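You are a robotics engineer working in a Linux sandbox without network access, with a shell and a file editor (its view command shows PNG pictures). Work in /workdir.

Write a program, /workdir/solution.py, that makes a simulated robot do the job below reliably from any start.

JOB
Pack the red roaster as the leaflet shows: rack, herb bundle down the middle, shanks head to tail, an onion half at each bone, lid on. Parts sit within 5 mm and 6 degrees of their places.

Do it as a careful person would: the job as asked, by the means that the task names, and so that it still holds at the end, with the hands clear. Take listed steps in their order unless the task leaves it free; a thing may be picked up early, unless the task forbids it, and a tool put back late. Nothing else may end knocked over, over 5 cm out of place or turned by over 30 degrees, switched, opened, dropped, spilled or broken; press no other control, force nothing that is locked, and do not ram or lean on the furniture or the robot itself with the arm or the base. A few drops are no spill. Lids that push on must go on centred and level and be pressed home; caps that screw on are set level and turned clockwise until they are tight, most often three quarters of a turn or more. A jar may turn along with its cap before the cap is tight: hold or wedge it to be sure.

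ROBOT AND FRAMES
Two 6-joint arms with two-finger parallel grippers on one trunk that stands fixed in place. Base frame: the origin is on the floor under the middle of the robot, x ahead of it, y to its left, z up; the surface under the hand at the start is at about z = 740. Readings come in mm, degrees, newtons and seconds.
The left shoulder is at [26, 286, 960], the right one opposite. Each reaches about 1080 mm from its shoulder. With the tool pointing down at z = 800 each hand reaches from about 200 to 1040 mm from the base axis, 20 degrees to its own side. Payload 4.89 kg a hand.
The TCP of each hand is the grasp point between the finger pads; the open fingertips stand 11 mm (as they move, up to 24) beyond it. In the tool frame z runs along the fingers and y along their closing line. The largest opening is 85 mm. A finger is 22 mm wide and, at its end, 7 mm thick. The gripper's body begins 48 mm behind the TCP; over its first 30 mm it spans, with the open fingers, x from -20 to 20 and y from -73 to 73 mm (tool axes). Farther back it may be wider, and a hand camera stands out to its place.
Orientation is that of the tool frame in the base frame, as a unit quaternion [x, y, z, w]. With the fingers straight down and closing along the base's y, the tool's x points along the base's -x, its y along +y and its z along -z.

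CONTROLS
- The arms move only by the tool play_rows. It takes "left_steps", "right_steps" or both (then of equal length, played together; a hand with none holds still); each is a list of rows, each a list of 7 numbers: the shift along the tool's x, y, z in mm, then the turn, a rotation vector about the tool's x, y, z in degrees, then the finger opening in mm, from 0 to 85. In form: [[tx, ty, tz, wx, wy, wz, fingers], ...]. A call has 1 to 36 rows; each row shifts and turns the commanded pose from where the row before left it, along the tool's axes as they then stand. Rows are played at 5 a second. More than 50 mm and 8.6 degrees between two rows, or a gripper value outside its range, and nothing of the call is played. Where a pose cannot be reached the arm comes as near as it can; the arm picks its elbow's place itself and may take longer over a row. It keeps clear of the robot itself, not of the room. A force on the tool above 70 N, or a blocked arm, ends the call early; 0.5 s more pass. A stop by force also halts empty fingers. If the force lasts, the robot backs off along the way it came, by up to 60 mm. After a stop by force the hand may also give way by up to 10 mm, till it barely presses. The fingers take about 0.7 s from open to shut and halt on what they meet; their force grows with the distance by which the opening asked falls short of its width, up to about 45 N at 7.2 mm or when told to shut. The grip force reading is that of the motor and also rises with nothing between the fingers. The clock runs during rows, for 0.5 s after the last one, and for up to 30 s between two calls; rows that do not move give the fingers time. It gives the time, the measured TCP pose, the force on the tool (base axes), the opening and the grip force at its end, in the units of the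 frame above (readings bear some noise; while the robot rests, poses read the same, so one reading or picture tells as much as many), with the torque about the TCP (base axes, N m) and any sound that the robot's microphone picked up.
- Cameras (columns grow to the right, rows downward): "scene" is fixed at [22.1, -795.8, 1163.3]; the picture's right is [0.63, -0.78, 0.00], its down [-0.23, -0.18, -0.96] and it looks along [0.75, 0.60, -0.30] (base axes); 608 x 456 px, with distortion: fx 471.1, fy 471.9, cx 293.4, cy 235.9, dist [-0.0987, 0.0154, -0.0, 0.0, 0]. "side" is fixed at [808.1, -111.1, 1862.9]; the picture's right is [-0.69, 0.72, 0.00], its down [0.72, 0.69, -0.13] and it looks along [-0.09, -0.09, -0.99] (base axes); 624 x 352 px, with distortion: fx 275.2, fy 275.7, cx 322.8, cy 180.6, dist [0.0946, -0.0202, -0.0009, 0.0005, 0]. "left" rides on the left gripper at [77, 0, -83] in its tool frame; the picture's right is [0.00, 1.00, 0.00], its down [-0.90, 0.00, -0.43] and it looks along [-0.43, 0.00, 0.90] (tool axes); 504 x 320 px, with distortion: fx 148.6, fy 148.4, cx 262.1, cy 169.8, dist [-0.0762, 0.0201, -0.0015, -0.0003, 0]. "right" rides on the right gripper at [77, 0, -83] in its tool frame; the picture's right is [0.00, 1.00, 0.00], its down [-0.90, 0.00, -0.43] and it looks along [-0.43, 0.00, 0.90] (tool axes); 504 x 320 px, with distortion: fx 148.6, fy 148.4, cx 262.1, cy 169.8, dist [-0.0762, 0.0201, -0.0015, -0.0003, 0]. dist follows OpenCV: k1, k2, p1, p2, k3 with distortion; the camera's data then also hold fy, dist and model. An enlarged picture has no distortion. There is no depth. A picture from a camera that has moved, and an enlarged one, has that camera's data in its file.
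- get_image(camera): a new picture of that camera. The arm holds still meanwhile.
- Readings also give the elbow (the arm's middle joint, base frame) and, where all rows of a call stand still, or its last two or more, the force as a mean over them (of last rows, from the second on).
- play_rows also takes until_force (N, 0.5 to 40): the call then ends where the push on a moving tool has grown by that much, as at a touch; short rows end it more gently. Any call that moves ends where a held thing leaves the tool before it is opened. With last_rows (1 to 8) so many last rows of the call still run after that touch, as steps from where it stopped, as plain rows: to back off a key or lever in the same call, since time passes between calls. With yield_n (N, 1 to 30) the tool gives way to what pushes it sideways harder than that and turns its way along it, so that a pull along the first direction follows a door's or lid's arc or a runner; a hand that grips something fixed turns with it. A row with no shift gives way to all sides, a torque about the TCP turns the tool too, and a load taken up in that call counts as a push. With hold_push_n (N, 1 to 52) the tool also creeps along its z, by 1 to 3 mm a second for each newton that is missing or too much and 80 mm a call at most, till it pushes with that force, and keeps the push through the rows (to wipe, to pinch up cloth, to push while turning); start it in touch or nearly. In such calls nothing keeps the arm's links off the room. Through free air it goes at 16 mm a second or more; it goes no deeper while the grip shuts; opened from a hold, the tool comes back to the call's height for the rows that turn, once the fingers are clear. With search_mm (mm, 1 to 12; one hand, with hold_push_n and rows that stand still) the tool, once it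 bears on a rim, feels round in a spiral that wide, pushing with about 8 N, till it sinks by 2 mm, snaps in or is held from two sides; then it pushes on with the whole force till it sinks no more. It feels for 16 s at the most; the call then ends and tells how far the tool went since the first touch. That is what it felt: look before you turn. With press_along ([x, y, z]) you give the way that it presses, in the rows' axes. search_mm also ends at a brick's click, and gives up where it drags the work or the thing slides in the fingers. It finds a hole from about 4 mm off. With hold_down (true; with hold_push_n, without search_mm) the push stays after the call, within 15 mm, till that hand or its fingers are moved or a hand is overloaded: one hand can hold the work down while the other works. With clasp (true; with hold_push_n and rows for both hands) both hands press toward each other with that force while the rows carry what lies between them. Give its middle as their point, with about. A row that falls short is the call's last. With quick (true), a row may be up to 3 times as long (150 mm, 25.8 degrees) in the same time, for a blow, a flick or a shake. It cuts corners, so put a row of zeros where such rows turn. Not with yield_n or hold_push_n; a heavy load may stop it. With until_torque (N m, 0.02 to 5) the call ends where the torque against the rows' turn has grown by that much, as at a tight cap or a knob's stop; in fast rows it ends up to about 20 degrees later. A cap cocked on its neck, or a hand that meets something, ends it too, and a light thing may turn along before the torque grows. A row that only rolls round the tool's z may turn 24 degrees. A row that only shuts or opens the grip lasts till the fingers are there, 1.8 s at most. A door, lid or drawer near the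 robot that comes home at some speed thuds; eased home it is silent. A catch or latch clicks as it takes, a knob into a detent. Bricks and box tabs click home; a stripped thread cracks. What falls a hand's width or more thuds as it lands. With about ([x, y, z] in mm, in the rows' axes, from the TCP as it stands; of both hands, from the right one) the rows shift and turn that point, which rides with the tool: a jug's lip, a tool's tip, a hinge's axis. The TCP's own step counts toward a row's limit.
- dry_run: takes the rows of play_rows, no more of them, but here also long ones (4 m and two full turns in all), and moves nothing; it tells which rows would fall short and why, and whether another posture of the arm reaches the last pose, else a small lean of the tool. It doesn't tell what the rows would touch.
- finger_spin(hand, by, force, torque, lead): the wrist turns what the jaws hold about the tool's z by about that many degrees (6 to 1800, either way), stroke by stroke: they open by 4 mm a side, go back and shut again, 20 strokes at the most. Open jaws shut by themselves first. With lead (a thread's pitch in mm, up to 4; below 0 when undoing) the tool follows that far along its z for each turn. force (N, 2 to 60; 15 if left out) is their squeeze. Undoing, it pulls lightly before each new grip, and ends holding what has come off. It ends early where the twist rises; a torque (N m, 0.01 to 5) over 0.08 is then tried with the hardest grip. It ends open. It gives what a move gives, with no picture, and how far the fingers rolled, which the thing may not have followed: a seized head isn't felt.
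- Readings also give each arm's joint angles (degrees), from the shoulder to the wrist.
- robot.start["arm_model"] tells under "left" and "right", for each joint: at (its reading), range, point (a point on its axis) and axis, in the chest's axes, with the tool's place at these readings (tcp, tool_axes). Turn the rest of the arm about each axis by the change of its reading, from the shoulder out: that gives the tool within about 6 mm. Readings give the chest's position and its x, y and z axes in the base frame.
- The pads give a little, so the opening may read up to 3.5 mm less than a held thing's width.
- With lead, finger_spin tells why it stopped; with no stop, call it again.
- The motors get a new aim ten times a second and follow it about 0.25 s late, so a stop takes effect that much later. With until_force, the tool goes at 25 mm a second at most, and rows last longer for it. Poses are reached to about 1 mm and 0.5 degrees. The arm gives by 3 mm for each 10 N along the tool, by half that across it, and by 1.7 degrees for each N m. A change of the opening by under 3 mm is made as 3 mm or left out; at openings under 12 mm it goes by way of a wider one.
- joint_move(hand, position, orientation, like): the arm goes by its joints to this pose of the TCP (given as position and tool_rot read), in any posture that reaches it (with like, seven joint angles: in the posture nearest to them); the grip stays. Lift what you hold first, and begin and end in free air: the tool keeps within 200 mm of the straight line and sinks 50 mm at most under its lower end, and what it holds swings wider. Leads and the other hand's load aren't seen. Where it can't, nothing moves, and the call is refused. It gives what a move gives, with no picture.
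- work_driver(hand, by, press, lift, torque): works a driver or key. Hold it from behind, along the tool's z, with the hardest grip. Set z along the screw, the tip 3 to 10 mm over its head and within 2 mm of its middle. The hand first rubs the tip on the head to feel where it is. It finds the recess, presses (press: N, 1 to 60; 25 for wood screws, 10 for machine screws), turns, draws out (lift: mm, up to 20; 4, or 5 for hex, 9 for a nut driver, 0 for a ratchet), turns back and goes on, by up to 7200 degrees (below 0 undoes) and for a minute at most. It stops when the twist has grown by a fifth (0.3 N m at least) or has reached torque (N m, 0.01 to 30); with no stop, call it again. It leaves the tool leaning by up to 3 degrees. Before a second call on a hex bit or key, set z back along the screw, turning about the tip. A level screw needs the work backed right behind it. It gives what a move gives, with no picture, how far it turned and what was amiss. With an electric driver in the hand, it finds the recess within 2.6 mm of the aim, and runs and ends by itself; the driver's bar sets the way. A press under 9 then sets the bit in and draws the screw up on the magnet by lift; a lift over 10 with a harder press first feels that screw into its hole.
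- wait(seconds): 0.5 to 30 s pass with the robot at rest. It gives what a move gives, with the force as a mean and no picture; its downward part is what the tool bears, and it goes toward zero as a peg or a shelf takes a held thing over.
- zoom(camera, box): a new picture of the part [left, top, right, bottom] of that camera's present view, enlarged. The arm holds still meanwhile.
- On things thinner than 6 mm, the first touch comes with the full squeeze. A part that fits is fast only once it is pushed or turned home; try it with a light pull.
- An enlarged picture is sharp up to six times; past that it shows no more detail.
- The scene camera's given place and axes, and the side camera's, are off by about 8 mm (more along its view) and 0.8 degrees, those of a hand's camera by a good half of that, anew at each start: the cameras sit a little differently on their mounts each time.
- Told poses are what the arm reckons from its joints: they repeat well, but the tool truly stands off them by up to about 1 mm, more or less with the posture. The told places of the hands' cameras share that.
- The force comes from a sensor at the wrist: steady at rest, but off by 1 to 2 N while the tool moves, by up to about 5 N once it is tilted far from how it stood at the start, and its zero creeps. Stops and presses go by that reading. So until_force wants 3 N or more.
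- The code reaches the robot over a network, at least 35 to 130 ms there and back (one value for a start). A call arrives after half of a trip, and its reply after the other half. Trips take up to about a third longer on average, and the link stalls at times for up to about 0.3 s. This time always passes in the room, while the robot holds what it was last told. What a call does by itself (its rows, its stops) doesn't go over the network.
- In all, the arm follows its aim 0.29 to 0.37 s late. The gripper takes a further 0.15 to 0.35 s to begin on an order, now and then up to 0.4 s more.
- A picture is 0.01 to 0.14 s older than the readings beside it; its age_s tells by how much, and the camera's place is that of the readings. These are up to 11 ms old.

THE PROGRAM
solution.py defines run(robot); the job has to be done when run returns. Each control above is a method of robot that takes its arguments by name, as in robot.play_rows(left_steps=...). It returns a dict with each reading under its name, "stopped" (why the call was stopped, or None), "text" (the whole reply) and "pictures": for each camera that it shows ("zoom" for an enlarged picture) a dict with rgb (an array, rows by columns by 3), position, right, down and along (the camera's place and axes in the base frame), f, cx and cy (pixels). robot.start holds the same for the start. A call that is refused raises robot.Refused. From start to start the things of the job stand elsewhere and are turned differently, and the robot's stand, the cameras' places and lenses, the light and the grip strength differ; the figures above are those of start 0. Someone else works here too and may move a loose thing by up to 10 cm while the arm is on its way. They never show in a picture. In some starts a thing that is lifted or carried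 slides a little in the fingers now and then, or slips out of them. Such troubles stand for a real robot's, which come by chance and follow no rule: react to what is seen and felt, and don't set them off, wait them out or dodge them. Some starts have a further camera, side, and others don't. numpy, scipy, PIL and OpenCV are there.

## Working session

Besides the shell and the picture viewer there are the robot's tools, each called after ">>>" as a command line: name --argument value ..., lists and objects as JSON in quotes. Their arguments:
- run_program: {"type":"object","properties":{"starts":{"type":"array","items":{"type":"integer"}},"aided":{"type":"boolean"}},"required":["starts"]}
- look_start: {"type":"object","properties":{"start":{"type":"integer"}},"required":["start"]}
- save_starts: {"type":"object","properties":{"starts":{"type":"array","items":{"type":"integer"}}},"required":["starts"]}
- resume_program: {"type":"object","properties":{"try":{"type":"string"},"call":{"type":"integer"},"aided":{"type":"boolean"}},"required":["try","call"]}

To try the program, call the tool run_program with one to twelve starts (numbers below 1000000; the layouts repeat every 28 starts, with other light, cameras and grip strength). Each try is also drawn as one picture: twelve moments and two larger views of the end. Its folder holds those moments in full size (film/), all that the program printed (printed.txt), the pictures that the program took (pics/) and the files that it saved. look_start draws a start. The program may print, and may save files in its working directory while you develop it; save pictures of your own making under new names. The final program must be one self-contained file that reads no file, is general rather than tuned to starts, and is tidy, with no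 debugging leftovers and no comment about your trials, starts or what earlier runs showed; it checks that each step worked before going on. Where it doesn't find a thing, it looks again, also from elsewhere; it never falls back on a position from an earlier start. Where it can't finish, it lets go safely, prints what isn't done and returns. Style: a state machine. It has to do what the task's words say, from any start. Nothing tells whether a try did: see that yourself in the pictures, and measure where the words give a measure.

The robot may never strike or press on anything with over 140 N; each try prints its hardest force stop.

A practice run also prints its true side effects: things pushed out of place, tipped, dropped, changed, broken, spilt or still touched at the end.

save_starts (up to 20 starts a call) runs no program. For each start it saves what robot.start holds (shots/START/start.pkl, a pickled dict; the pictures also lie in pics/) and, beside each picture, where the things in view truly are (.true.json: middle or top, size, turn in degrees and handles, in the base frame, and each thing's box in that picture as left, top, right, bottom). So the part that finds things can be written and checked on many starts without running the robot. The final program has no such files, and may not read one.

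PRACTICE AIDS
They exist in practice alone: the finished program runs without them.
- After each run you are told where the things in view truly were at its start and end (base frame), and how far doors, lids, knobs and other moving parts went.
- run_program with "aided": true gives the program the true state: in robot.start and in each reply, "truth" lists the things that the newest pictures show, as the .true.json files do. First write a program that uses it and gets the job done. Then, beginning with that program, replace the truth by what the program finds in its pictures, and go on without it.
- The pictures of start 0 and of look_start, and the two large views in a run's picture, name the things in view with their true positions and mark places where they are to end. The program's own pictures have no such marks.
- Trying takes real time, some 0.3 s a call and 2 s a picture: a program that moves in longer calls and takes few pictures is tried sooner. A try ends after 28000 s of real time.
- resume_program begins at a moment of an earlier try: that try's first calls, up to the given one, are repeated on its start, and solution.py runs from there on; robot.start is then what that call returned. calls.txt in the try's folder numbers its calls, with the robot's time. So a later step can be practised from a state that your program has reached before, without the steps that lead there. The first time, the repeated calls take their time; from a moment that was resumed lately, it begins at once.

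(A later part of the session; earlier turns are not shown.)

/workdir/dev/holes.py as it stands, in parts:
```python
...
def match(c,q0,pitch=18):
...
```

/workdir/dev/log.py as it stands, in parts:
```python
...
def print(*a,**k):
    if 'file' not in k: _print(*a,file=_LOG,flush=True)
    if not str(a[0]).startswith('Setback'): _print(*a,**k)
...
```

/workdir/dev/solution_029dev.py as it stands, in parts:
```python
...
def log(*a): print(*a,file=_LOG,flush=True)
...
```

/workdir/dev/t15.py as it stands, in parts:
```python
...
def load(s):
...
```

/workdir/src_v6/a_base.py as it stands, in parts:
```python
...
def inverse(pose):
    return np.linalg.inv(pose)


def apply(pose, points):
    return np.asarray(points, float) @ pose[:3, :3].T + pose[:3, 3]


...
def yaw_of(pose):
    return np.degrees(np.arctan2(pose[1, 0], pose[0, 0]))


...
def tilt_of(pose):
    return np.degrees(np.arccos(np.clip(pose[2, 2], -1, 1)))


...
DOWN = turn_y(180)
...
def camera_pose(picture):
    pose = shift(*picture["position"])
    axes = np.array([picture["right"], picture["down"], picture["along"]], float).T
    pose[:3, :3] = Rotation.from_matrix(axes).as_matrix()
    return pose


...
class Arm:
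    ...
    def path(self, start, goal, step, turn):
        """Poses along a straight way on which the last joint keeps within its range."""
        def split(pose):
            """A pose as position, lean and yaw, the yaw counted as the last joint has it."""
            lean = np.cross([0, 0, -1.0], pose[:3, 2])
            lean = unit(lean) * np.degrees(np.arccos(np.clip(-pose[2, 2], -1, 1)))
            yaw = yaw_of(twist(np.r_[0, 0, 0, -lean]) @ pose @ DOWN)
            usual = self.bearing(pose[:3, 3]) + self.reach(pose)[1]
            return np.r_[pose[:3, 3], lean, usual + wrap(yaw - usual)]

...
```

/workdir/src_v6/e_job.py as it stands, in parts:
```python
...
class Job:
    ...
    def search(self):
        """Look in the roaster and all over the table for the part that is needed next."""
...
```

```bash
cd /workdir && cat > dev/t52.py <<'E'
import re,glob
for f in sorted(glob.glob('/workdir/runs/0[23]*/log.txt')):
    run=f.split('/')[-2];L=open(f).read().split('\n');cur='';plan=g=''
    for i,l in enumerate(L):
        m=re.match(r'([A-Z_]+) t=\d+ call \d+ pic (\d+) (.*) (left|right)',l)
        if m: st,cur=m[1],m[3]
        if cur!='herb bundle': continue
        if 'plan hold' in l: plan=re.search(r'hold (\(.*?\))',l)[1]
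        m=re.search(r'rows ask 14.5 .* w ([\d.]+) f ([\d.]+)',l)
        if m and st=='GRASP': g=m[1]+'/'+m[2]
        if 'left the tool' in l and 'rows' in l:
            m=re.search(r'(\d+) rows .* w ([\d.]+) f ([\d.]+) stopped in row (\d+)',l)
            print(run,st,plan,g,'row %s/%s'%(m[4],m[1]),'w',m[2],L[i+1].strip()[:60])
E
python3 dev/t52.py
```

```text
021_start76 SET_DOWN (-33.7,0.0,20.2 y0.0 p-30.0 r0.0) 20.8/11.9 row 22/36 w 14.0 SLIP after 11.0s moved [-263.6 -206.3   64.8] set_down
021_start81 CARRY (-12.2,0.0,21.1 y0.0 p-30.0 r0.0) 18.0/16.2 row 7/10 w 14.8 SLIP after 4.3s moved [-142.8 -105.7  130.2] carry
021_start81 CARRY (-0.0,0.0,19.3 y0.0 p-0.0 r0.0) 18.0/13.6 row 5/7 w 14.8 SLIP after 3.6s moved [  40.4 -107.2  142. ] carry
029_start129 SET_DOWN (-15.4,0.0,19.0 y0.0 p-10.0 r0.0) 19.2/14.1 row 7/9 w 14.0 SLIP after 7.0s moved [-227.7 -127.3   49.3] set_down
035_start218 CARRY (-0.0,-8.7,22.7 y-0.0 p-0.0 r21.0) 16.5/8.0 row 7/7 w 13.5 SLIP after 2.1s moved [  0.2  -0.1 124.5] carry
039_start302 CARRY (-0.0,0.0,19.3 y0.0 p-0.0 r0.0) 18.6/12.5 row 8/8 w 14.8 SLIP after 2.5s moved [  0.2   0.1 130.6] carry
039_start306 CARRY (-0.0,0.0,19.3 y0.0 p-0.0 r0.0) 17.9/17.8 row 4/7 w 14.8 SLIP after 3.8s moved [ 33.5 -98.5 140.2] carry
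039_start306 CARRY (-33.7,0.0,20.2 y0.0 p-30.0 r0.0) 18.6/19.8 row 8/8 w 14.8 SLIP after 2.4s moved [  0.7  -1.9 137.8] carry
039_start306 CARRY (-0.0,0.0,19.3 y0.0 p-0.0 r0.0) 17.5/13.7 row 8/8 w 14.8 SLIP after 2.2s moved [ -0.1  -0.2 142.4] carry
039_start306 CARRY (-0.0,0.0,19.3 y0.0 p-0.0 r0.0) 17.5/15.9 row 6/7 w 14.8 SLIP after 4.1s moved [   4.2 -138.4  142.1] carry
039_start307 CARRY (-0.0,0.0,19.3 y0.0 p-0.0 r0.0) 18.0/15.5 row 6/9 w 14.8 SLIP after 4.0s moved [-124.4  -96.9  130.3] carry
039_start308 CARRY (-15.8,-2.6,21.4 y-1.2 p-9.9 r7.1) 17.5/16.0 row 16/16 w 6.5 SLIP after 6.6s moved [-297.9 -263.2  127.2] carry
039_start308 CARRY (-0.0,0.0,19.3 y0.0 p-0.0 r0.0) 17.5/15.8 row 15/15 w 14.5 SLIP after 6.1s moved [-32.6 425.8 131.1] carry
039_start308 GRASP (15.4,0.0,19.0 y0.0 p10.0 r0.0) 15.2/0.3 row 3/3 w 15.2 SLIP after 74.0s moved [-19.1 463.6  -0.2] grasp
039_start308 SET_DOWN (-0.0,0.0,19.3 y0.0 p-0.0 r0.0) 15.2/1.4 row 6/6 w 12.0 SLIP after 5.8s moved [-0.2  0.4 75.1] set_down
039_start308 CARRY (-3.4,0.0,19.0 y0.0 p-10.0 r0.0) 16.8/13.3 row 8/8 w 14.0 SLIP after 2.1s moved [ -0.6  -0.8 127.4] carry
039_start308 SET_DOWN (-3.4,0.0,19.0 y0.0 p-10.0 r0.0) 16.8/14.2 row 13/22 w 12.8 SLIP after 8.0s moved [ 2.7  3.2 43.7] set_down
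039_start311 CARRY (-0.0,0.0,19.3 y0.0 p-0.0 r0.0) 18.3/14.2 row 8/8 w 14.0 SLIP after 2.4s moved [  0.1   0.  140.7] carry
```

```bash
cd /workdir && python3 - <<'E'
import pickle
D=pickle.load(open('runs/039_start300/data.pkl','rb'))
import sys;sys.path.insert(0,'.');
exec(open('src/a_base.py').read())
np.set_printoptions(precision=1,suppress=True)
for i in range(19,34):
    d=D[i];tool=camera_pose(d['picture'])@inverse(d['camera'])
    for t in d['truth']:
        if 'rack' in t['name']: print(i,d['label'],d['arm'],'open',d['opening'],'tool',tool[:3,3],'yaw %.0f tilt %.0f'%(yaw_of(tool@DOWN),tilt_of(tool@DOWN)),t['centre'],t['yaw'],t['tilt'],'in tool',apply(inverse(tool),[t['centre']])[0])
E
python3 dev/show.py 039_start300:20,21,22,23,24,25; python3 -c "
from PIL import Image
a=Image.open('/workdir/runs/039_start300/film/04_84s.png');b=Image.open('/workdir/runs/039_start300/film/05_102s.png');print(a.size)
m=Image.new('RGB',(a.width*2,a.height));m.paste(a,(0,0));m.paste(b,(a.width,0));m.save('/workdir/pics/f.png')"
```

```text
19 grasp right open 42.4 tool [805.1  22.6 864.8] yaw 90 tilt 0 [885.0, 25.0, 771.0] -90.0 0 in tool [ -2.3 -80.1  93.7]
20 take_stock right open 4.4 tool [ 920.  -312.6 1049.8] yaw 43 tilt 12 [958.0, -288.0, 1095.0] -46.0 82 in tool [-52.9  -7.7 -35.1]
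21 take_stock right open 4.4 tool [ 813.1 -106.9 1059.5] yaw 43 tilt 1 [857.0, -77.0, 1095.0] -48.0 71 in tool [-52.8  -8.2 -35. ]
22 take_stock right open 4.4 tool [860.2 -99.  975.8] yaw 43 tilt 0 [904.0, -69.0, 1011.0] -48.0 70 in tool [-52.5  -8.  -35.1]
23 take_stock right open 4.4 tool [ 940.2 -258.   969.7] yaw 43 tilt 8 [981.0, -232.0, 1012.0] -47.0 78 in tool [-53.   -8.5 -35.3]
24 inspect right open 4.4 tool [ 930.2 -223.3  974.8] yaw 43 tilt 8 [971.0, -197.0, 1017.0] -47.0 78 in tool [-53.2  -8.2 -35.2]
25 inspect right open 4.4 tool [ 872.6 -128.4  973.9] yaw 43 tilt 0 [917.0, -98.0, 1009.0] -48.0 70 in tool [-53.5  -8.1 -34.7]
26 search right open 4.4 tool [ 877.2 -145.3  964.1] yaw 43 tilt 0 [921.0, -115.0, 999.0] -48.0 70 in tool [-52.8  -7.7 -34.7]
27 search right open 4.4 tool [ 921.5 -214.2  963.8] yaw 43 tilt 4 [964.0, -186.0, 1002.0] -48.0 74 in tool [-52.8  -8.3 -34.8]
28 search right open 4.0 tool [ 954.6 -278.1  945.6] yaw 43 tilt 12 [1011.0, -225.0, 950.0] -47.0 41 in tool [-76.6   0.3  12.3]
29 search right open 4.0 tool [860.5 -65.8 951. ] yaw 43 tilt 0 [914.0, -17.0, 903.0] -47.0 2 in tool [-72.5  -0.4  48. ]
30 search right open 4.0 tool [876.  -72.5 991.6] yaw 46 tilt 12 [932.0, -15.0, 959.0] -44.0 14 in tool [-71.8  -0.3  48.5]
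31 search right open 4.0 tool [ 979.5 -224.1  981.4] yaw 41 tilt 20 [1043.0, -168.0, 961.0] -49.0 22 in tool [-72.3  -0.1  48.7]
32 search right open 4.0 tool [ 911.7 -242.4  995.9] yaw 34 tilt 4 [974.0, -200.0, 953.0] -56.0 6 in tool [-72.    0.6  48.4]
33 search right open 4.0 tool [ 971.  -423.2  987.6] yaw 31 tilt 16 [1042.0, -380.0, 961.0] -59.0 18 in tool [-72.4  -0.2  48.8]
(640, 400)
```

View /workdir/pics/m.png

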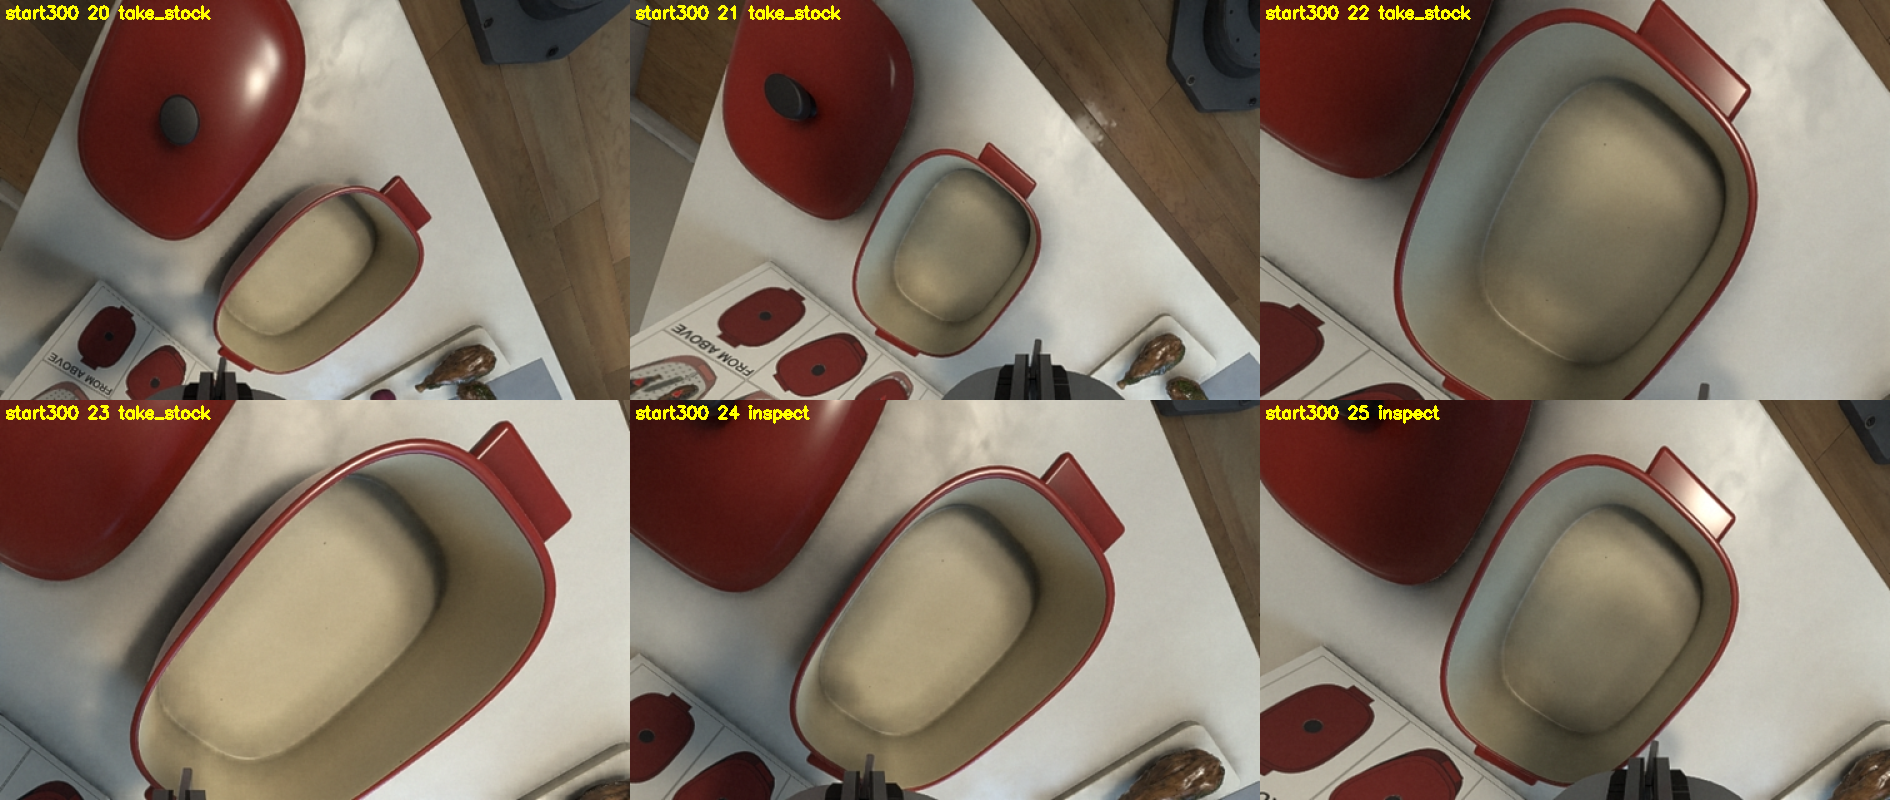

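View /workdir/pics/f.png

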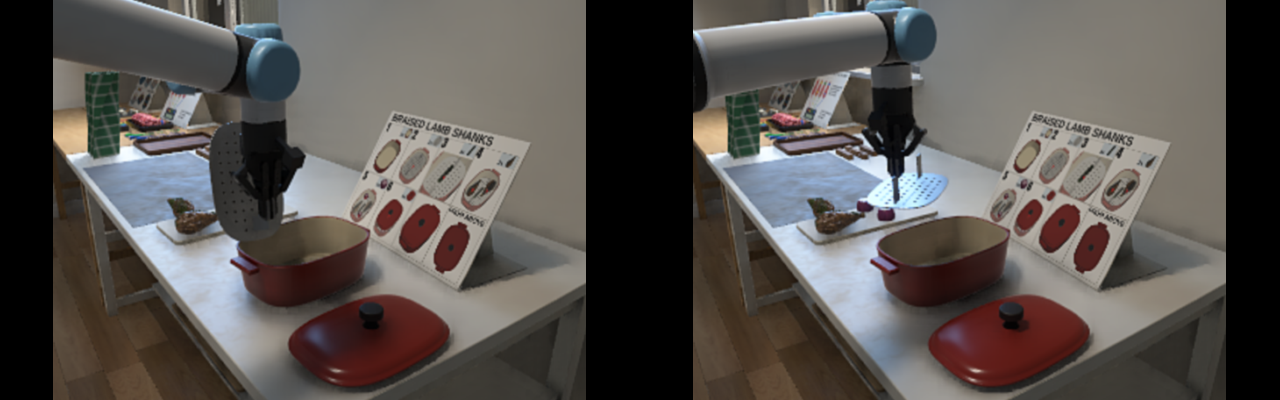

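```bash
cd /workdir && cat > dev/t53.py <<'E'
import re,glob,numpy as np,collections
S=collections.defaultdict(list)
for f in sorted(glob.glob('/workdir/runs/0[23]*/log.txt')):
    run=f.split('/')[-2]
    if run<'026' or run in('039_start306','039_start308'): continue
    st=''
    for l in open(f):
        m=re.match(r'([A-Z_]+) t=',l)
        if m: st=m[1]
        m=re.match(r'   fit1 (.*) pic \d+ share ([\d.]+) delta \[(.*?)\]  ERR\((.*?) y(.*?) t(\d+)\) guess  ERR\((.*?) y(.*?) t',l)
        if m and st=='CARRY' and m[1]!='roaster':
            d=np.array(m[3].split(),float);e=np.array(m[4].split(','),float);g=np.array(m[7].split(','),float)
            acc=float(m[2])>0.33 and (np.linalg.norm(d[:3])>5 or np.linalg.norm(d[3:])>7)
            S[m[1]].append((run,acc,np.linalg.norm(e),np.linalg.norm(g),d,e,g,m[6]))
for k,v in S.items():
    print(k,len(v),'accepted',sum(x[1] for x in v),'guess err rms %.1f'%np.sqrt(np.mean([x[3]**2 for x in v])),'fit err rms %.1f'%np.sqrt(np.mean([x[2]**2 for x in v])))
    if k!='rack':
      for x in v:
        if x[1] or x[3]>4.5: print('   ',x[0],'ACC' if x[1] else '---','d',x[4],'fit',x[5],'guess',x[6],'t',x[7])
E
python3 dev/t53.py | cut -c1-170
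```

```text
rack 71 accepted 0 guess err rms 3.5 fit err rms 3.0
herb bundle 203 accepted 77 guess err rms 2.3 fit err rms 4.9
    029_start124 ACC d [ 1.8 -0.3 -5.  -0.   3.5 -1.2] fit [ 1.1 -0.8 -5.1] guess [-0.7 -0.4 -0.1] t 0
    029_start125 ACC d [ 3.2 -1.  -4.6  0.  -2.7 -1.4] fit [ 2.5 -0.5 -4.6] guess [-0.7  0.5 -0. ] t 0
    029_start125 ACC d [ 1.7  0.7 -6.2 -0.   2.5  0.3] fit [ 2.2  1.  -5.8] guess [0.5 0.2 0.5] t 0
    029_start134 ACC d [ 5.2  2.1 -6.7 -0.  -8.5  1. ] fit [ 5.   2.3 -7.2] guess [-0.2  0.2 -0.6] t 0
    029_start134 ACC d [ 2.2  0.2 -5.5  0.  -1.   0.6] fit [ 2.3  0.8 -5.1] guess [0.1 0.5 0.4] t 0
    029_start134 ACC d [ 3.   0.4 -4.8  0.  -7.4  1.1] fit [ 2.8  0.8 -4.4] guess [-0.2  0.3  0.4] t 0
    029_start138 ACC d [-5.  -0.4 -0.4 -0.  -4.3 -0.7] fit [20.3 -0.6 -1.7] guess [25.4 -0.2 -1.4] t 0
    029_start139 ACC d [ 3.5  0.8 -5.7 -0.  -3.9  0.1] fit [ 3.9  0.6 -6.6] guess [ 0.5 -0.2 -0.9] t 6
    030_start10 ACC d [ 3.3  1.1 -5.  -0.  -5.4  0.2] fit [ 2.1  1.2 -5.5] guess [-1.2  0.  -0.5] t 1
    030_start10 ACC d [ 2.9  0.2 -4.2 -0.  -6.4  1. ] fit [ 3.4 -0.2 -4.2] guess [ 0.5 -0.4  0. ] t 0
    030_start10 ACC d [ 3.3 -0.3 -4.5  0.  -3.3  0.7] fit [ 2.8  3.  -3.9] guess [0.9 0.3 0.6] t 119
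    030_start105 ACC d [ 2.7 -0.5 -4.5  0.  -3.2  0.1] fit [ 3.1 -1.1 -4.5] guess [ 0.3 -0.6 -0. ] t 59
    030_start105 ACC d [ 0.   0.  -4.3  0.   7.  -0.9] fit [ 0.3  0.8 -4.3] guess [ 0.3  0.8 -0. ] t 120
    030_start140 ACC d [ 1.6  0.3 -3.5  0.   7.7 -1.1] fit [ 0.7  0.3 -4.1] guess [-1.  -0.  -0.6] t 1
    030_start151 ACC d [ 1.1 -0.3 -4.9 -0.   2.1 -0.1] fit [ 0.8 -0.1 -5.1] guess [-0.3  0.2 -0.2] t 60
    030_start88 --- d [ 1.7 -0.8 -0.8  0.   3.7  1.8] fit [-0.7 -5.5 -1.6] guess [-2.4 -4.7 -0.8] t 1
    030_start88 ACC d [ 0.3  0.1 -4.2  0.   7.9 -0.5] fit [ 0.5  0.3 -4.1] guess [0.2 0.2 0.1] t 2
    031_start10 ACC d [ 4.2  0.8 -5.  -0.  -5.9  0.2] fit [ 3.1  1.3 -5.5] guess [-1.   0.6 -0.5] t 1
    031_start10 ACC d [ 2.3  0.1 -4.8  0.  -5.9  0.7] fit [ 2.6  0.  -4. ] guess [ 0.3 -0.   0.7] t 0
    031_start10 ACC d [ 1.9 -0.  -5.6 -0.  -1.4 -0.2] fit [ 2.3  0.2 -5.2] guess [0.4 0.3 0.4] t 1
    031_start105 ACC d [ 3.4 -0.2 -4.5 -0.  -3.6 -0.6] fit [ 3.4 -0.8 -4.7] guess [-0.  -0.6 -0.2] t 60
    031_start140 ACC d [ 2.9  0.1 -4.3  0.   6.3 -1. ] fit [ 2.1  0.5 -4.1] guess [-0.8  0.4  0.2] t 2
    031_start88 --- d [ 0.2  0.6 -1.7 -0.   5.7  2.5] fit [-2.9 -3.8 -2. ] guess [-3.1 -4.3 -0.2] t 8
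    034_start172 ACC d [ 1.7  1.3 -3.3 -0.   7.4  2. ] fit [-2.6 -3.6 -3.4] guess [-4.3 -4.9 -0.2] t 16
    034_start176 ACC d [ 5.9  1.3 -6.1 -0.  -3.9  0.4] fit [ 5.4  0.8 -6.2] guess [-0.4 -0.4 -0.1] t 1
    034_start184 ACC d [ 6.1  1.6 -3.7 -0.  -4.6  0.6] fit [ 5.   3.  -3.6] guess [-1.1  1.4  0.1] t 0
    034_start188 ACC d [ 0.7 -0.6 -1.8 -0.  12.8  2.4] fit [-5.4 -6.1 -1.9] guess [-6.2 -5.5 -0. ] t 4
    034_start189 ACC d [ 4.1  0.4 -4.8  0.  -2.7 -0.1] fit [ 3.4  0.5 -4.4] guess [-0.7  0.1  0.4] t 60
    034_start189 ACC d [ 2.6 -0.4 -5.5 -0.  -0.1 -0.7] fit [ 2.8 -0.2 -5.6] guess [ 0.2  0.3 -0.1] t 60
    034_start193 ACC d [ 3.8  1.6 -3.4 -0.   2.6 -0.2] fit [ 2.6  1.2 -5. ] guess [-1.2 -0.4 -1.6] t 12
    035_start197 ACC d [ 0.7  1.3 -5.1 -0.   1.9 -0.6] fit [ 2.2  1.8 -4.7] guess [1.4 0.5 0.4] t 0
    035_start199 ACC d [-2.7 -0.3 -1.6 -0.   8.9 -0.6] fit [-2.5 -0.3 -1.5] guess [0.2 0.  0.1] t 0
    035_start201 ACC d [ 4.8 -1.5 -2.9 -0.  -2.9 -0.8] fit [ 4.9 -4.  -3.8] guess [ 1.5 -0.3 -0.9] t 0
    035_start205 ACC d [ 2.7 -1.3 -4.2  0.  -3.1 -1.5] fit [ 3.3 -1.  -4.5] guess [ 0.6  0.3 -0.4] t 9
    035_start205 ACC d [ 2.1  0.1 -4.7 -0.  -4.2  0.8] fit [ 1.5  0.3 -4.5] guess [-0.6  0.2  0.2] t 0
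    035_start205 ACC d [ 1.8  0.3 -5.2 -0.  -2.6  0.2] fit [ 1.7  0.3 -4.5] guess [-0.1 -0.1  0.7] t 1
    035_start205 ACC d [ 3.3  0.1 -5.7  0.   3.6 -0.3] fit [ 2.7  0.8 -9.7] guess [-0.1 -0.9 -3.9] t 1
    035_start208 ACC d [ 5.5  1.8 -4.4 -0.  -4.2  0.8] fit [ 5.2  1.2 -4.9] guess [-0.4 -0.6 -0.5] t 0
    035_start218 ACC d [ 4.2  1.5 -5.4 -0.  -5.1  0.9] fit [ 4.7  1.6 -5.8] guess [ 0.5  0.1 -0.4] t 2
    036_start201 ACC d [ 4.2 -1.6 -3.4 -0.  -2.7 -0.7] fit [ 5.9 -1.3 -3.2] guess [1.6 0.2 0.2] t 0
    036_start201 ACC d [ 1.1  0.8 -4.9  0.  -6.5  1.7] fit [ 2.9  0.8 -5.1] guess [ 1.7 -0.  -0.2] t 0
    036_start218 ACC d [ 3.9  1.3 -5.5 -0.  -4.9  0.9] fit [ 3.6  0.8 -5.3] guess [-0.4 -0.4  0.2] t 0
    036_start218 ACC d [ 2.9  0.2 -4.6 -0.  -4.4  1.2] fit [ 2.2  0.4 -4.2] guess [-0.7  0.2  0.4] t 1
    037_start201 ACC d [ 5.8 -1.8 -4.1  0.  -3.  -0.8] fit [ 6.3 -1.4 -4.6] guess [ 0.4  0.4 -0.5] t 1
    037_start201 ACC d [ 3.1  0.4 -4.7 -0.  -5.7  0.5] fit [ 3.3  0.8 -5.2] guess [ 0.3  0.4 -0.5] t 1
    037_start201 ACC d [ 2.2  0.9 -5.9 -0.  -5.8  1.1] fit [ 2.1  2.3 -5.3] guess [0.6 0.4 0.6] t 1
    037_start205 ACC d [ 2.6  1.3 -4.7 -0.  -4.4  1. ] fit [ 2.   1.  -4.9] guess [-0.6 -0.2 -0.2] t 1
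    037_start205 ACC d [ 2.7  1.7 -5.  -0.  -6.4  1. ] fit [ 1.3  2.2 -4.7] guess [-0.2 -0.6  0.3] t 0
    037_start208 ACC d [ 2.2  0.9 -4.7  0.  -4.8  1.1] fit [ 3.1 -1.7 -4.9] guess [ 0.7 -1.3 -0.2] t 0
    037_start208 ACC d [ 1.6  0.1 -5.2  0.   2.1  0.2] fit [ 0.5 -0.2 -5.5] guess [-1.1 -0.3 -0.3] t 1
    037_start208 ACC d [-0.   0.6 -7.5 -0.  -8.6 -0.6] fit [-0.4  0.7 -6.6] guess [-0.1  0.2  0.9] t 0
    037_start208 ACC d [ 3.4  1.  -5.1 -0.  -4.9 -0.9] fit [-2.2  2.  -5.1] guess [ 0.3 -0.4  0. ] t 0
    037_start208 ACC d [ 3.1 -0.1 -4.  -0.  -1.2 -0.3] fit [ 1.8 -0.1 -3.7] guess [-1.2  0.5  0.3] t 0
    037_start218 ACC d [ 4.6  1.5 -5.8 -0.  -5.6  0.8] fit [ 4.1 -0.6 -6. ] guess [-0.6  0.3 -0.3] t 0
    037_start218 ACC d [ 2.7  0.6 -4.8  0.  -5.2  0.7] fit [ 2.6  1.1 -5.1] guess [-0.1  0.4 -0.3] t 0
    037_start222 ACC d [-0.3 -0.3 -4.5  0.   7.5  0.8] fit [ 0.5 -0.9 -4.3] guess [ 0.8 -0.5  0.2] t 3
    038_start193 ACC d [ 3.4  1.6 -4.  -0.   3.2 -0.4] fit [ 2.7  2.  -4.7] guess [-0.7  0.3 -0.8] t 6
    038_start201 ACC d [ 4.2 -1.5 -3.9 -0.  -1.   0.6] fit [ 4.6 -2.1 -4. ] guess [ 0.4 -0.6 -0.1] t 14
    038_start201 ACC d [ 2.7  0.5 -4.7 -0.  -4.6  0.8] fit [ 3.4  1.1 -5. ] guess [ 0.7  0.6 -0.3] t 1
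    038_start201 ACC d [ 2.5  0.7 -5.5 -0.  -6.   0.3] fit [ 2.6  2.9 -4.9] guess [0.7 1.1 0.6] t 2
    038_start205 ACC d [ 4.  -1.3 -4.3 -0.  -3.  -2.3] fit [ 5.3 -1.1 -4.3] guess [1.3 0.2 0. ] t 4
    038_start205 ACC d [ 2.2  0.5 -4.7  0.  -2.4  0.4] fit [ 1.4  0.  -3.9] guess [-0.8 -0.4  0.8] t 1
    038_start205 ACC d [ 1.9  0.7 -4.9  0.  -4.8  0.9] fit [ 2.2 -1.1 -5.5] guess [ 0.2 -0.8 -0.6] t 0
    038_start205 ACC d [ 2.6  0.7 -4.9 -0.  -5.4  1.2] fit [ 1.7 -0.  -4.8] guess [-0.9 -0.7  0.1] t 1
    038_start205 --- d [ 1.1  0.1 -4.1  0.   3.  -0.1] fit [ 1.3  1.3 -8.8] guess [ 0.4  0.7 -4.6] t 1
    038_start205 ACC d [ 2.9  0.1 -4.5 -0.  -8.6  0.2] fit [-0.3  2.7 -4.7] guess [-0.2 -0.2 -0.2] t 0
    038_start205 ACC d [ 1.9  0.9 -4.6 -0.  -4.8  0.3] fit [ 1.5  0.9 -4.8] guess [-0.3  0.1 -0.2] t 1
    038_start208 ACC d [ 5.   1.1 -3.1  0.  -3.9  0.3] fit [ 5.6  0.8 -3.4] guess [ 0.6 -0.3 -0.3] t 1
    038_start208 ACC d [ 2.4 -0.7 -5.2 -0.  -5.2 -1. ] fit [ 1.9 -2.3 -4.6] guess [ 0.2 -0.5  0.6] t 0
    038_start208 ACC d [ 2.9 -0.8 -5.7  0.  -4.9 -0.9] fit [ 2.6 -1.9 -4.9] guess [0.5 0.2 0.8] t 1
    038_start208 ACC d [ 2.2 -0.8 -4.6  0.   0.3 -0.6] fit [ 1.2 -0.8 -4.4] guess [-0.9  0.2  0.2] t 1
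    039_start301 ACC d [ 4.1  1.8 -5.7 -0.  -5.9  0.8] fit [ 2.3  1.8 -5.5] guess [-1.8  0.1  0.3] t 61
    039_start302 ACC d [ 2.5 -2.  -4.5  0.  -2.6 -0.3] fit [ 1.4 -2.2 -4.8] guess [ 0.2  0.8 -0.3] t 119
    039_start303 ACC d [ 2.  -0.9 -2.5 -0.  -9.   0.9] fit [ 1.4  1.  -2.5] guess [-0.6  1.9  0. ] t 1
    039_start303 ACC d [ 1.9 -0.9 -2.9 -0.  -9.3 -0.2] fit [ 1.7 -0.  -2.7] guess [-0.2  0.9  0.2] t 0
    039_start304 ACC d [ 3.5 -0.3 -4.8 -0.  -4.1 -1. ] fit [ 4.9 -3.  -4.7] guess [ 2. -1.  0.] t 1
    039_start304 ACC d [ 4.2  0.3 -3.8 -0.  -5.1 -0.7] fit [ 4.   0.4 -3.6] guess [-0.1  0.3  0.2] t 0
    039_start304 ACC d [ 2.3  0.4 -4.6 -0.  -4.  -0.6] fit [ 3.8  0.3 -3.8] guess [1.5 0.1 0.8] t 1
    039_start307 ACC d [ 2.7  0.5 -5.   0.  -1.3 -0.1] fit [ 2.6  1.  -4.6] guess [-0.   0.2  0.4] t 118
    039_start311 ACC d [ 2.1  1.5 -5.1 -0.  -2.9 -0.8] fit [ 3.1  1.8 -3.9] guess [0.9 0.3 1.2] t 14
shank 270 accepted 20 guess err rms 3.5 fit err rms 3.7
    029_start135 ACC d [-5.   0.6 -1.8  0.  -3.3 -1.5] fit [ 3.4  0.6 -1.8] guess [-1.6  1.2 -0. ] t 0
    030_start140 ACC d [-0.8  0.1  1.8  0.  -7.5 -0.5] fit [0.5 2.1 2. ] guess [-0.4  2.2  0.2] t 1
    030_start146 ACC d [-12.3  -0.9  -4.4  -0.  -31.2  -0. ] fit [-6.7 -0.2 33.3] guess [-19.   -1.1  37.7] t 91
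    030_start146 ACC d [-4.5  2.5 -6.7  0.1 -6.9  0.2] fit [-0.7  0.7 -1.8] guess [ 3.7 -2.   5. ] t 4
    031_start151 ACC d [  4.5  -1.    0.4  -0.1 -11.7   1.9] fit [ 2.7 -1.1  1.8] guess [-1.8 -0.1  1.4] t 4
    034_start187 ACC d [-6.4 -0.1 -1.3 -0.   1.1 -1.6] fit [ 6.1 -0.7 15.5] guess [-0.3 -0.8 16.8] t 38
    034_start193 ACC d [ 2.4 -1.2 -5.2 -0.1 -2.8 -0.1] fit [-0.8  1.5 -5.4] guess [ 1.6  0.3 -0.2] t 1
    035_start197 ACC d [-2.7 -0.2 -5.3 -0.  -5.1 -2. ] fit [ 2.3  0.1 -5.2] guess [-0.5  0.1  0.1] t 1
    035_start199 ACC d [-0.6  0.7 -1.   0.  -8.9 -0.1] fit [ 0.6  0.4 -1.1] guess [-0.1  1.1 -0.1] t 0
    035_start199 --- d [-2.7 -1.   1.2 -0.1 -5.3  3.1] fit [ 0.6  0.6 -4.4] guess [ 3.3  0.9 -5.9] t 57
    035_start199 ACC d [-1.3  0.9 -1.9  0.  -7.3 -0.7] fit [ 0.9  0.2 -1.1] guess [-0.4  1.1  0.8] t 0
    035_start205 --- d [-10.3  -0.1   1.4  -0.    4.    0.2] fit [-9.8  4.9 18.3] guess [ 0.5  5.6 17.1] t 39
    035_start213 --- d [-2.5 -0.2  0.1 -0.   0.4  0.4] fit [-3.7 -1.   5.4] guess [-2.6  1.3  5.5] t 69
    036_start201 ACC d [ 0.   2.3 -1.7  0.1 -8.4  0. ] fit [ 0.   0.7 -0.9] guess [ 0.  -1.6  0.8] t 8
    036_start201 ACC d [  4.9  -0.    2.6  -0.  -11.6   1.3] fit [4.6 2.  3.1] guess [ 0.4 -0.5  0.5] t 1
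    036_start218 ACC d [-1.1  1.4 -6.7  0.1 -7.2  0.8] fit [ 0.1  0.5 -2.5] guess [ 1.3 -1.   4.2] t 6
    039_start302 ACC d [-2.7  0.3 -1.9  0.  -8.   0.7] fit [0.9 1.5 0.8] guess [-1.8  1.8  2.8] t 3
    039_start305 ACC d [ 3.8  0.3 -3.7 -0.  -1.6  1.4] fit [-2.9  0.8 -3.6] guess [0.9 1.1 0.1] t 0
    039_start311 ACC d [-2.4 -0.  -5.4  0.  -2.4  0.5] fit [ 1.2  1.4 -6.7] guess [-0.8  0.1 -1.3] t 7
    039_start311 ACC d [-0.4  0.9 -0.3  0.  -9.6 -0.6] fit [-0.2 -0.2 -0.2] guess [-0.7  0.6  0.1] t 0
    039_start311 ACC d [ 0.2  0.9 -0.5  0.  -8.6 -1.1] fit [ 0.1 -0.4  0.2] guess [0.2 0.5 0.8] t 1
    039_start311 ACC d [ 0.1  0.8 -1.6  0.  -7.8 -1.1] fit [ 0.6 -0.2 -1.3] guess [0.7 0.7 0.3] t 0
    039_start311 ACC d [-0.1  0.8 -0.   0.  -8.2 -0.7] fit [ 0.2 -0.4 -1. ] guess [ 0.1  0.4 -1. ] t 0
onion half 249 accepted 12 guess err rms 1.6 fit err rms 1.9
    029_start125 ACC d [-0.1 -0.6  2.4 -0.  -8.5 -0. ] fit [0.  0.5 2.1] guess [ 0.4  0.1 -0.3] t 1
    029_start129 ACC d [ 0.4 -0.2  0.   0.  -7.4 -0. ] fit [0.4 0.3 1.4] guess [0.  0.1 1.4] t 4
    030_start105 ACC d [-0.1 -0.2  1.2 -0.  -8.6  0. ] fit [0.2 0.9 1.3] guess [0.3 0.6 0.1] t 0
    031_start140 ACC d [ 2.1 -0.5  4.6 -0.   1.7 -0. ] fit [-2.   0.1  3.1] guess [-5.5  0.5  6.8] t 126
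    031_start140 ACC d [-0.5  0.2  0.7  0.  -9.7 -0. ] fit [-0.2  0.6  0.5] guess [-0.6  0.2 -0.2] t 0
    036_start222 ACC d [-0.3  0.5  0.8  0.  -8.   0. ] fit [ 0.3 -0.6  0.4] guess [-0.3 -0.6 -0.4] t 1
    037_start208 --- d [ 1.5 -0.2  1.8 -0.   0.7  0. ] fit [-1.2  0.2  2.3] guess [-2.1  0.9  4.3] t 123
    037_start218 ACC d [-0.5  0.2 -1.1 -0.   9.4 -0. ] fit [-2.6 -0.5 -0.5] guess [-1.6 -0.6  0.1] t 46
    038_start193 ACC d [ 4.7  0.2 -3.5 -0.  -5.1  0. ] fit [-2.7 -2.1 -1.2] guess [ 1.8 -5.1  1. ] t 96
    038_start205 --- d [ 0.8 -0.3 -4.5  0.1 -1.3  0. ] fit [-1.3  0.6  1.5] guess [-0.5  0.4  6. ] t 1
    039_start301 ACC d [ 0.6 -0.3  1.5 -0.1 -8.1  0. ] fit [-0.7  0.2  1.7] guess [-0.1  0.4  0.3] t 0
    039_start301 ACC d [-0.3 -0.3  1.6 -0.  -8.4 -0. ] fit [-0.7  0.5  1.7] guess [-0.7  0.1  0.2] t 0
    039_start303 ACC d [ 0.8  0.4  1.1  0.1 -8.2  0. ] fit [-0.5  0.4  2.1] guess [-0.3  1.3  1. ] t 4
    039_start303 ACC d [-0.1  0.6  1.   0.  -8.9  0. ] fit [-0.1  0.9  1.2] guess [-0.6  1.1  0.2] t 0
    039_start311 --- d [ 3.3 -0.2 -1.5 -0.  -1.9  0. ] fit [-3.  -0.8  5.6] guess [-1.   1.8  7.1] t 15
```

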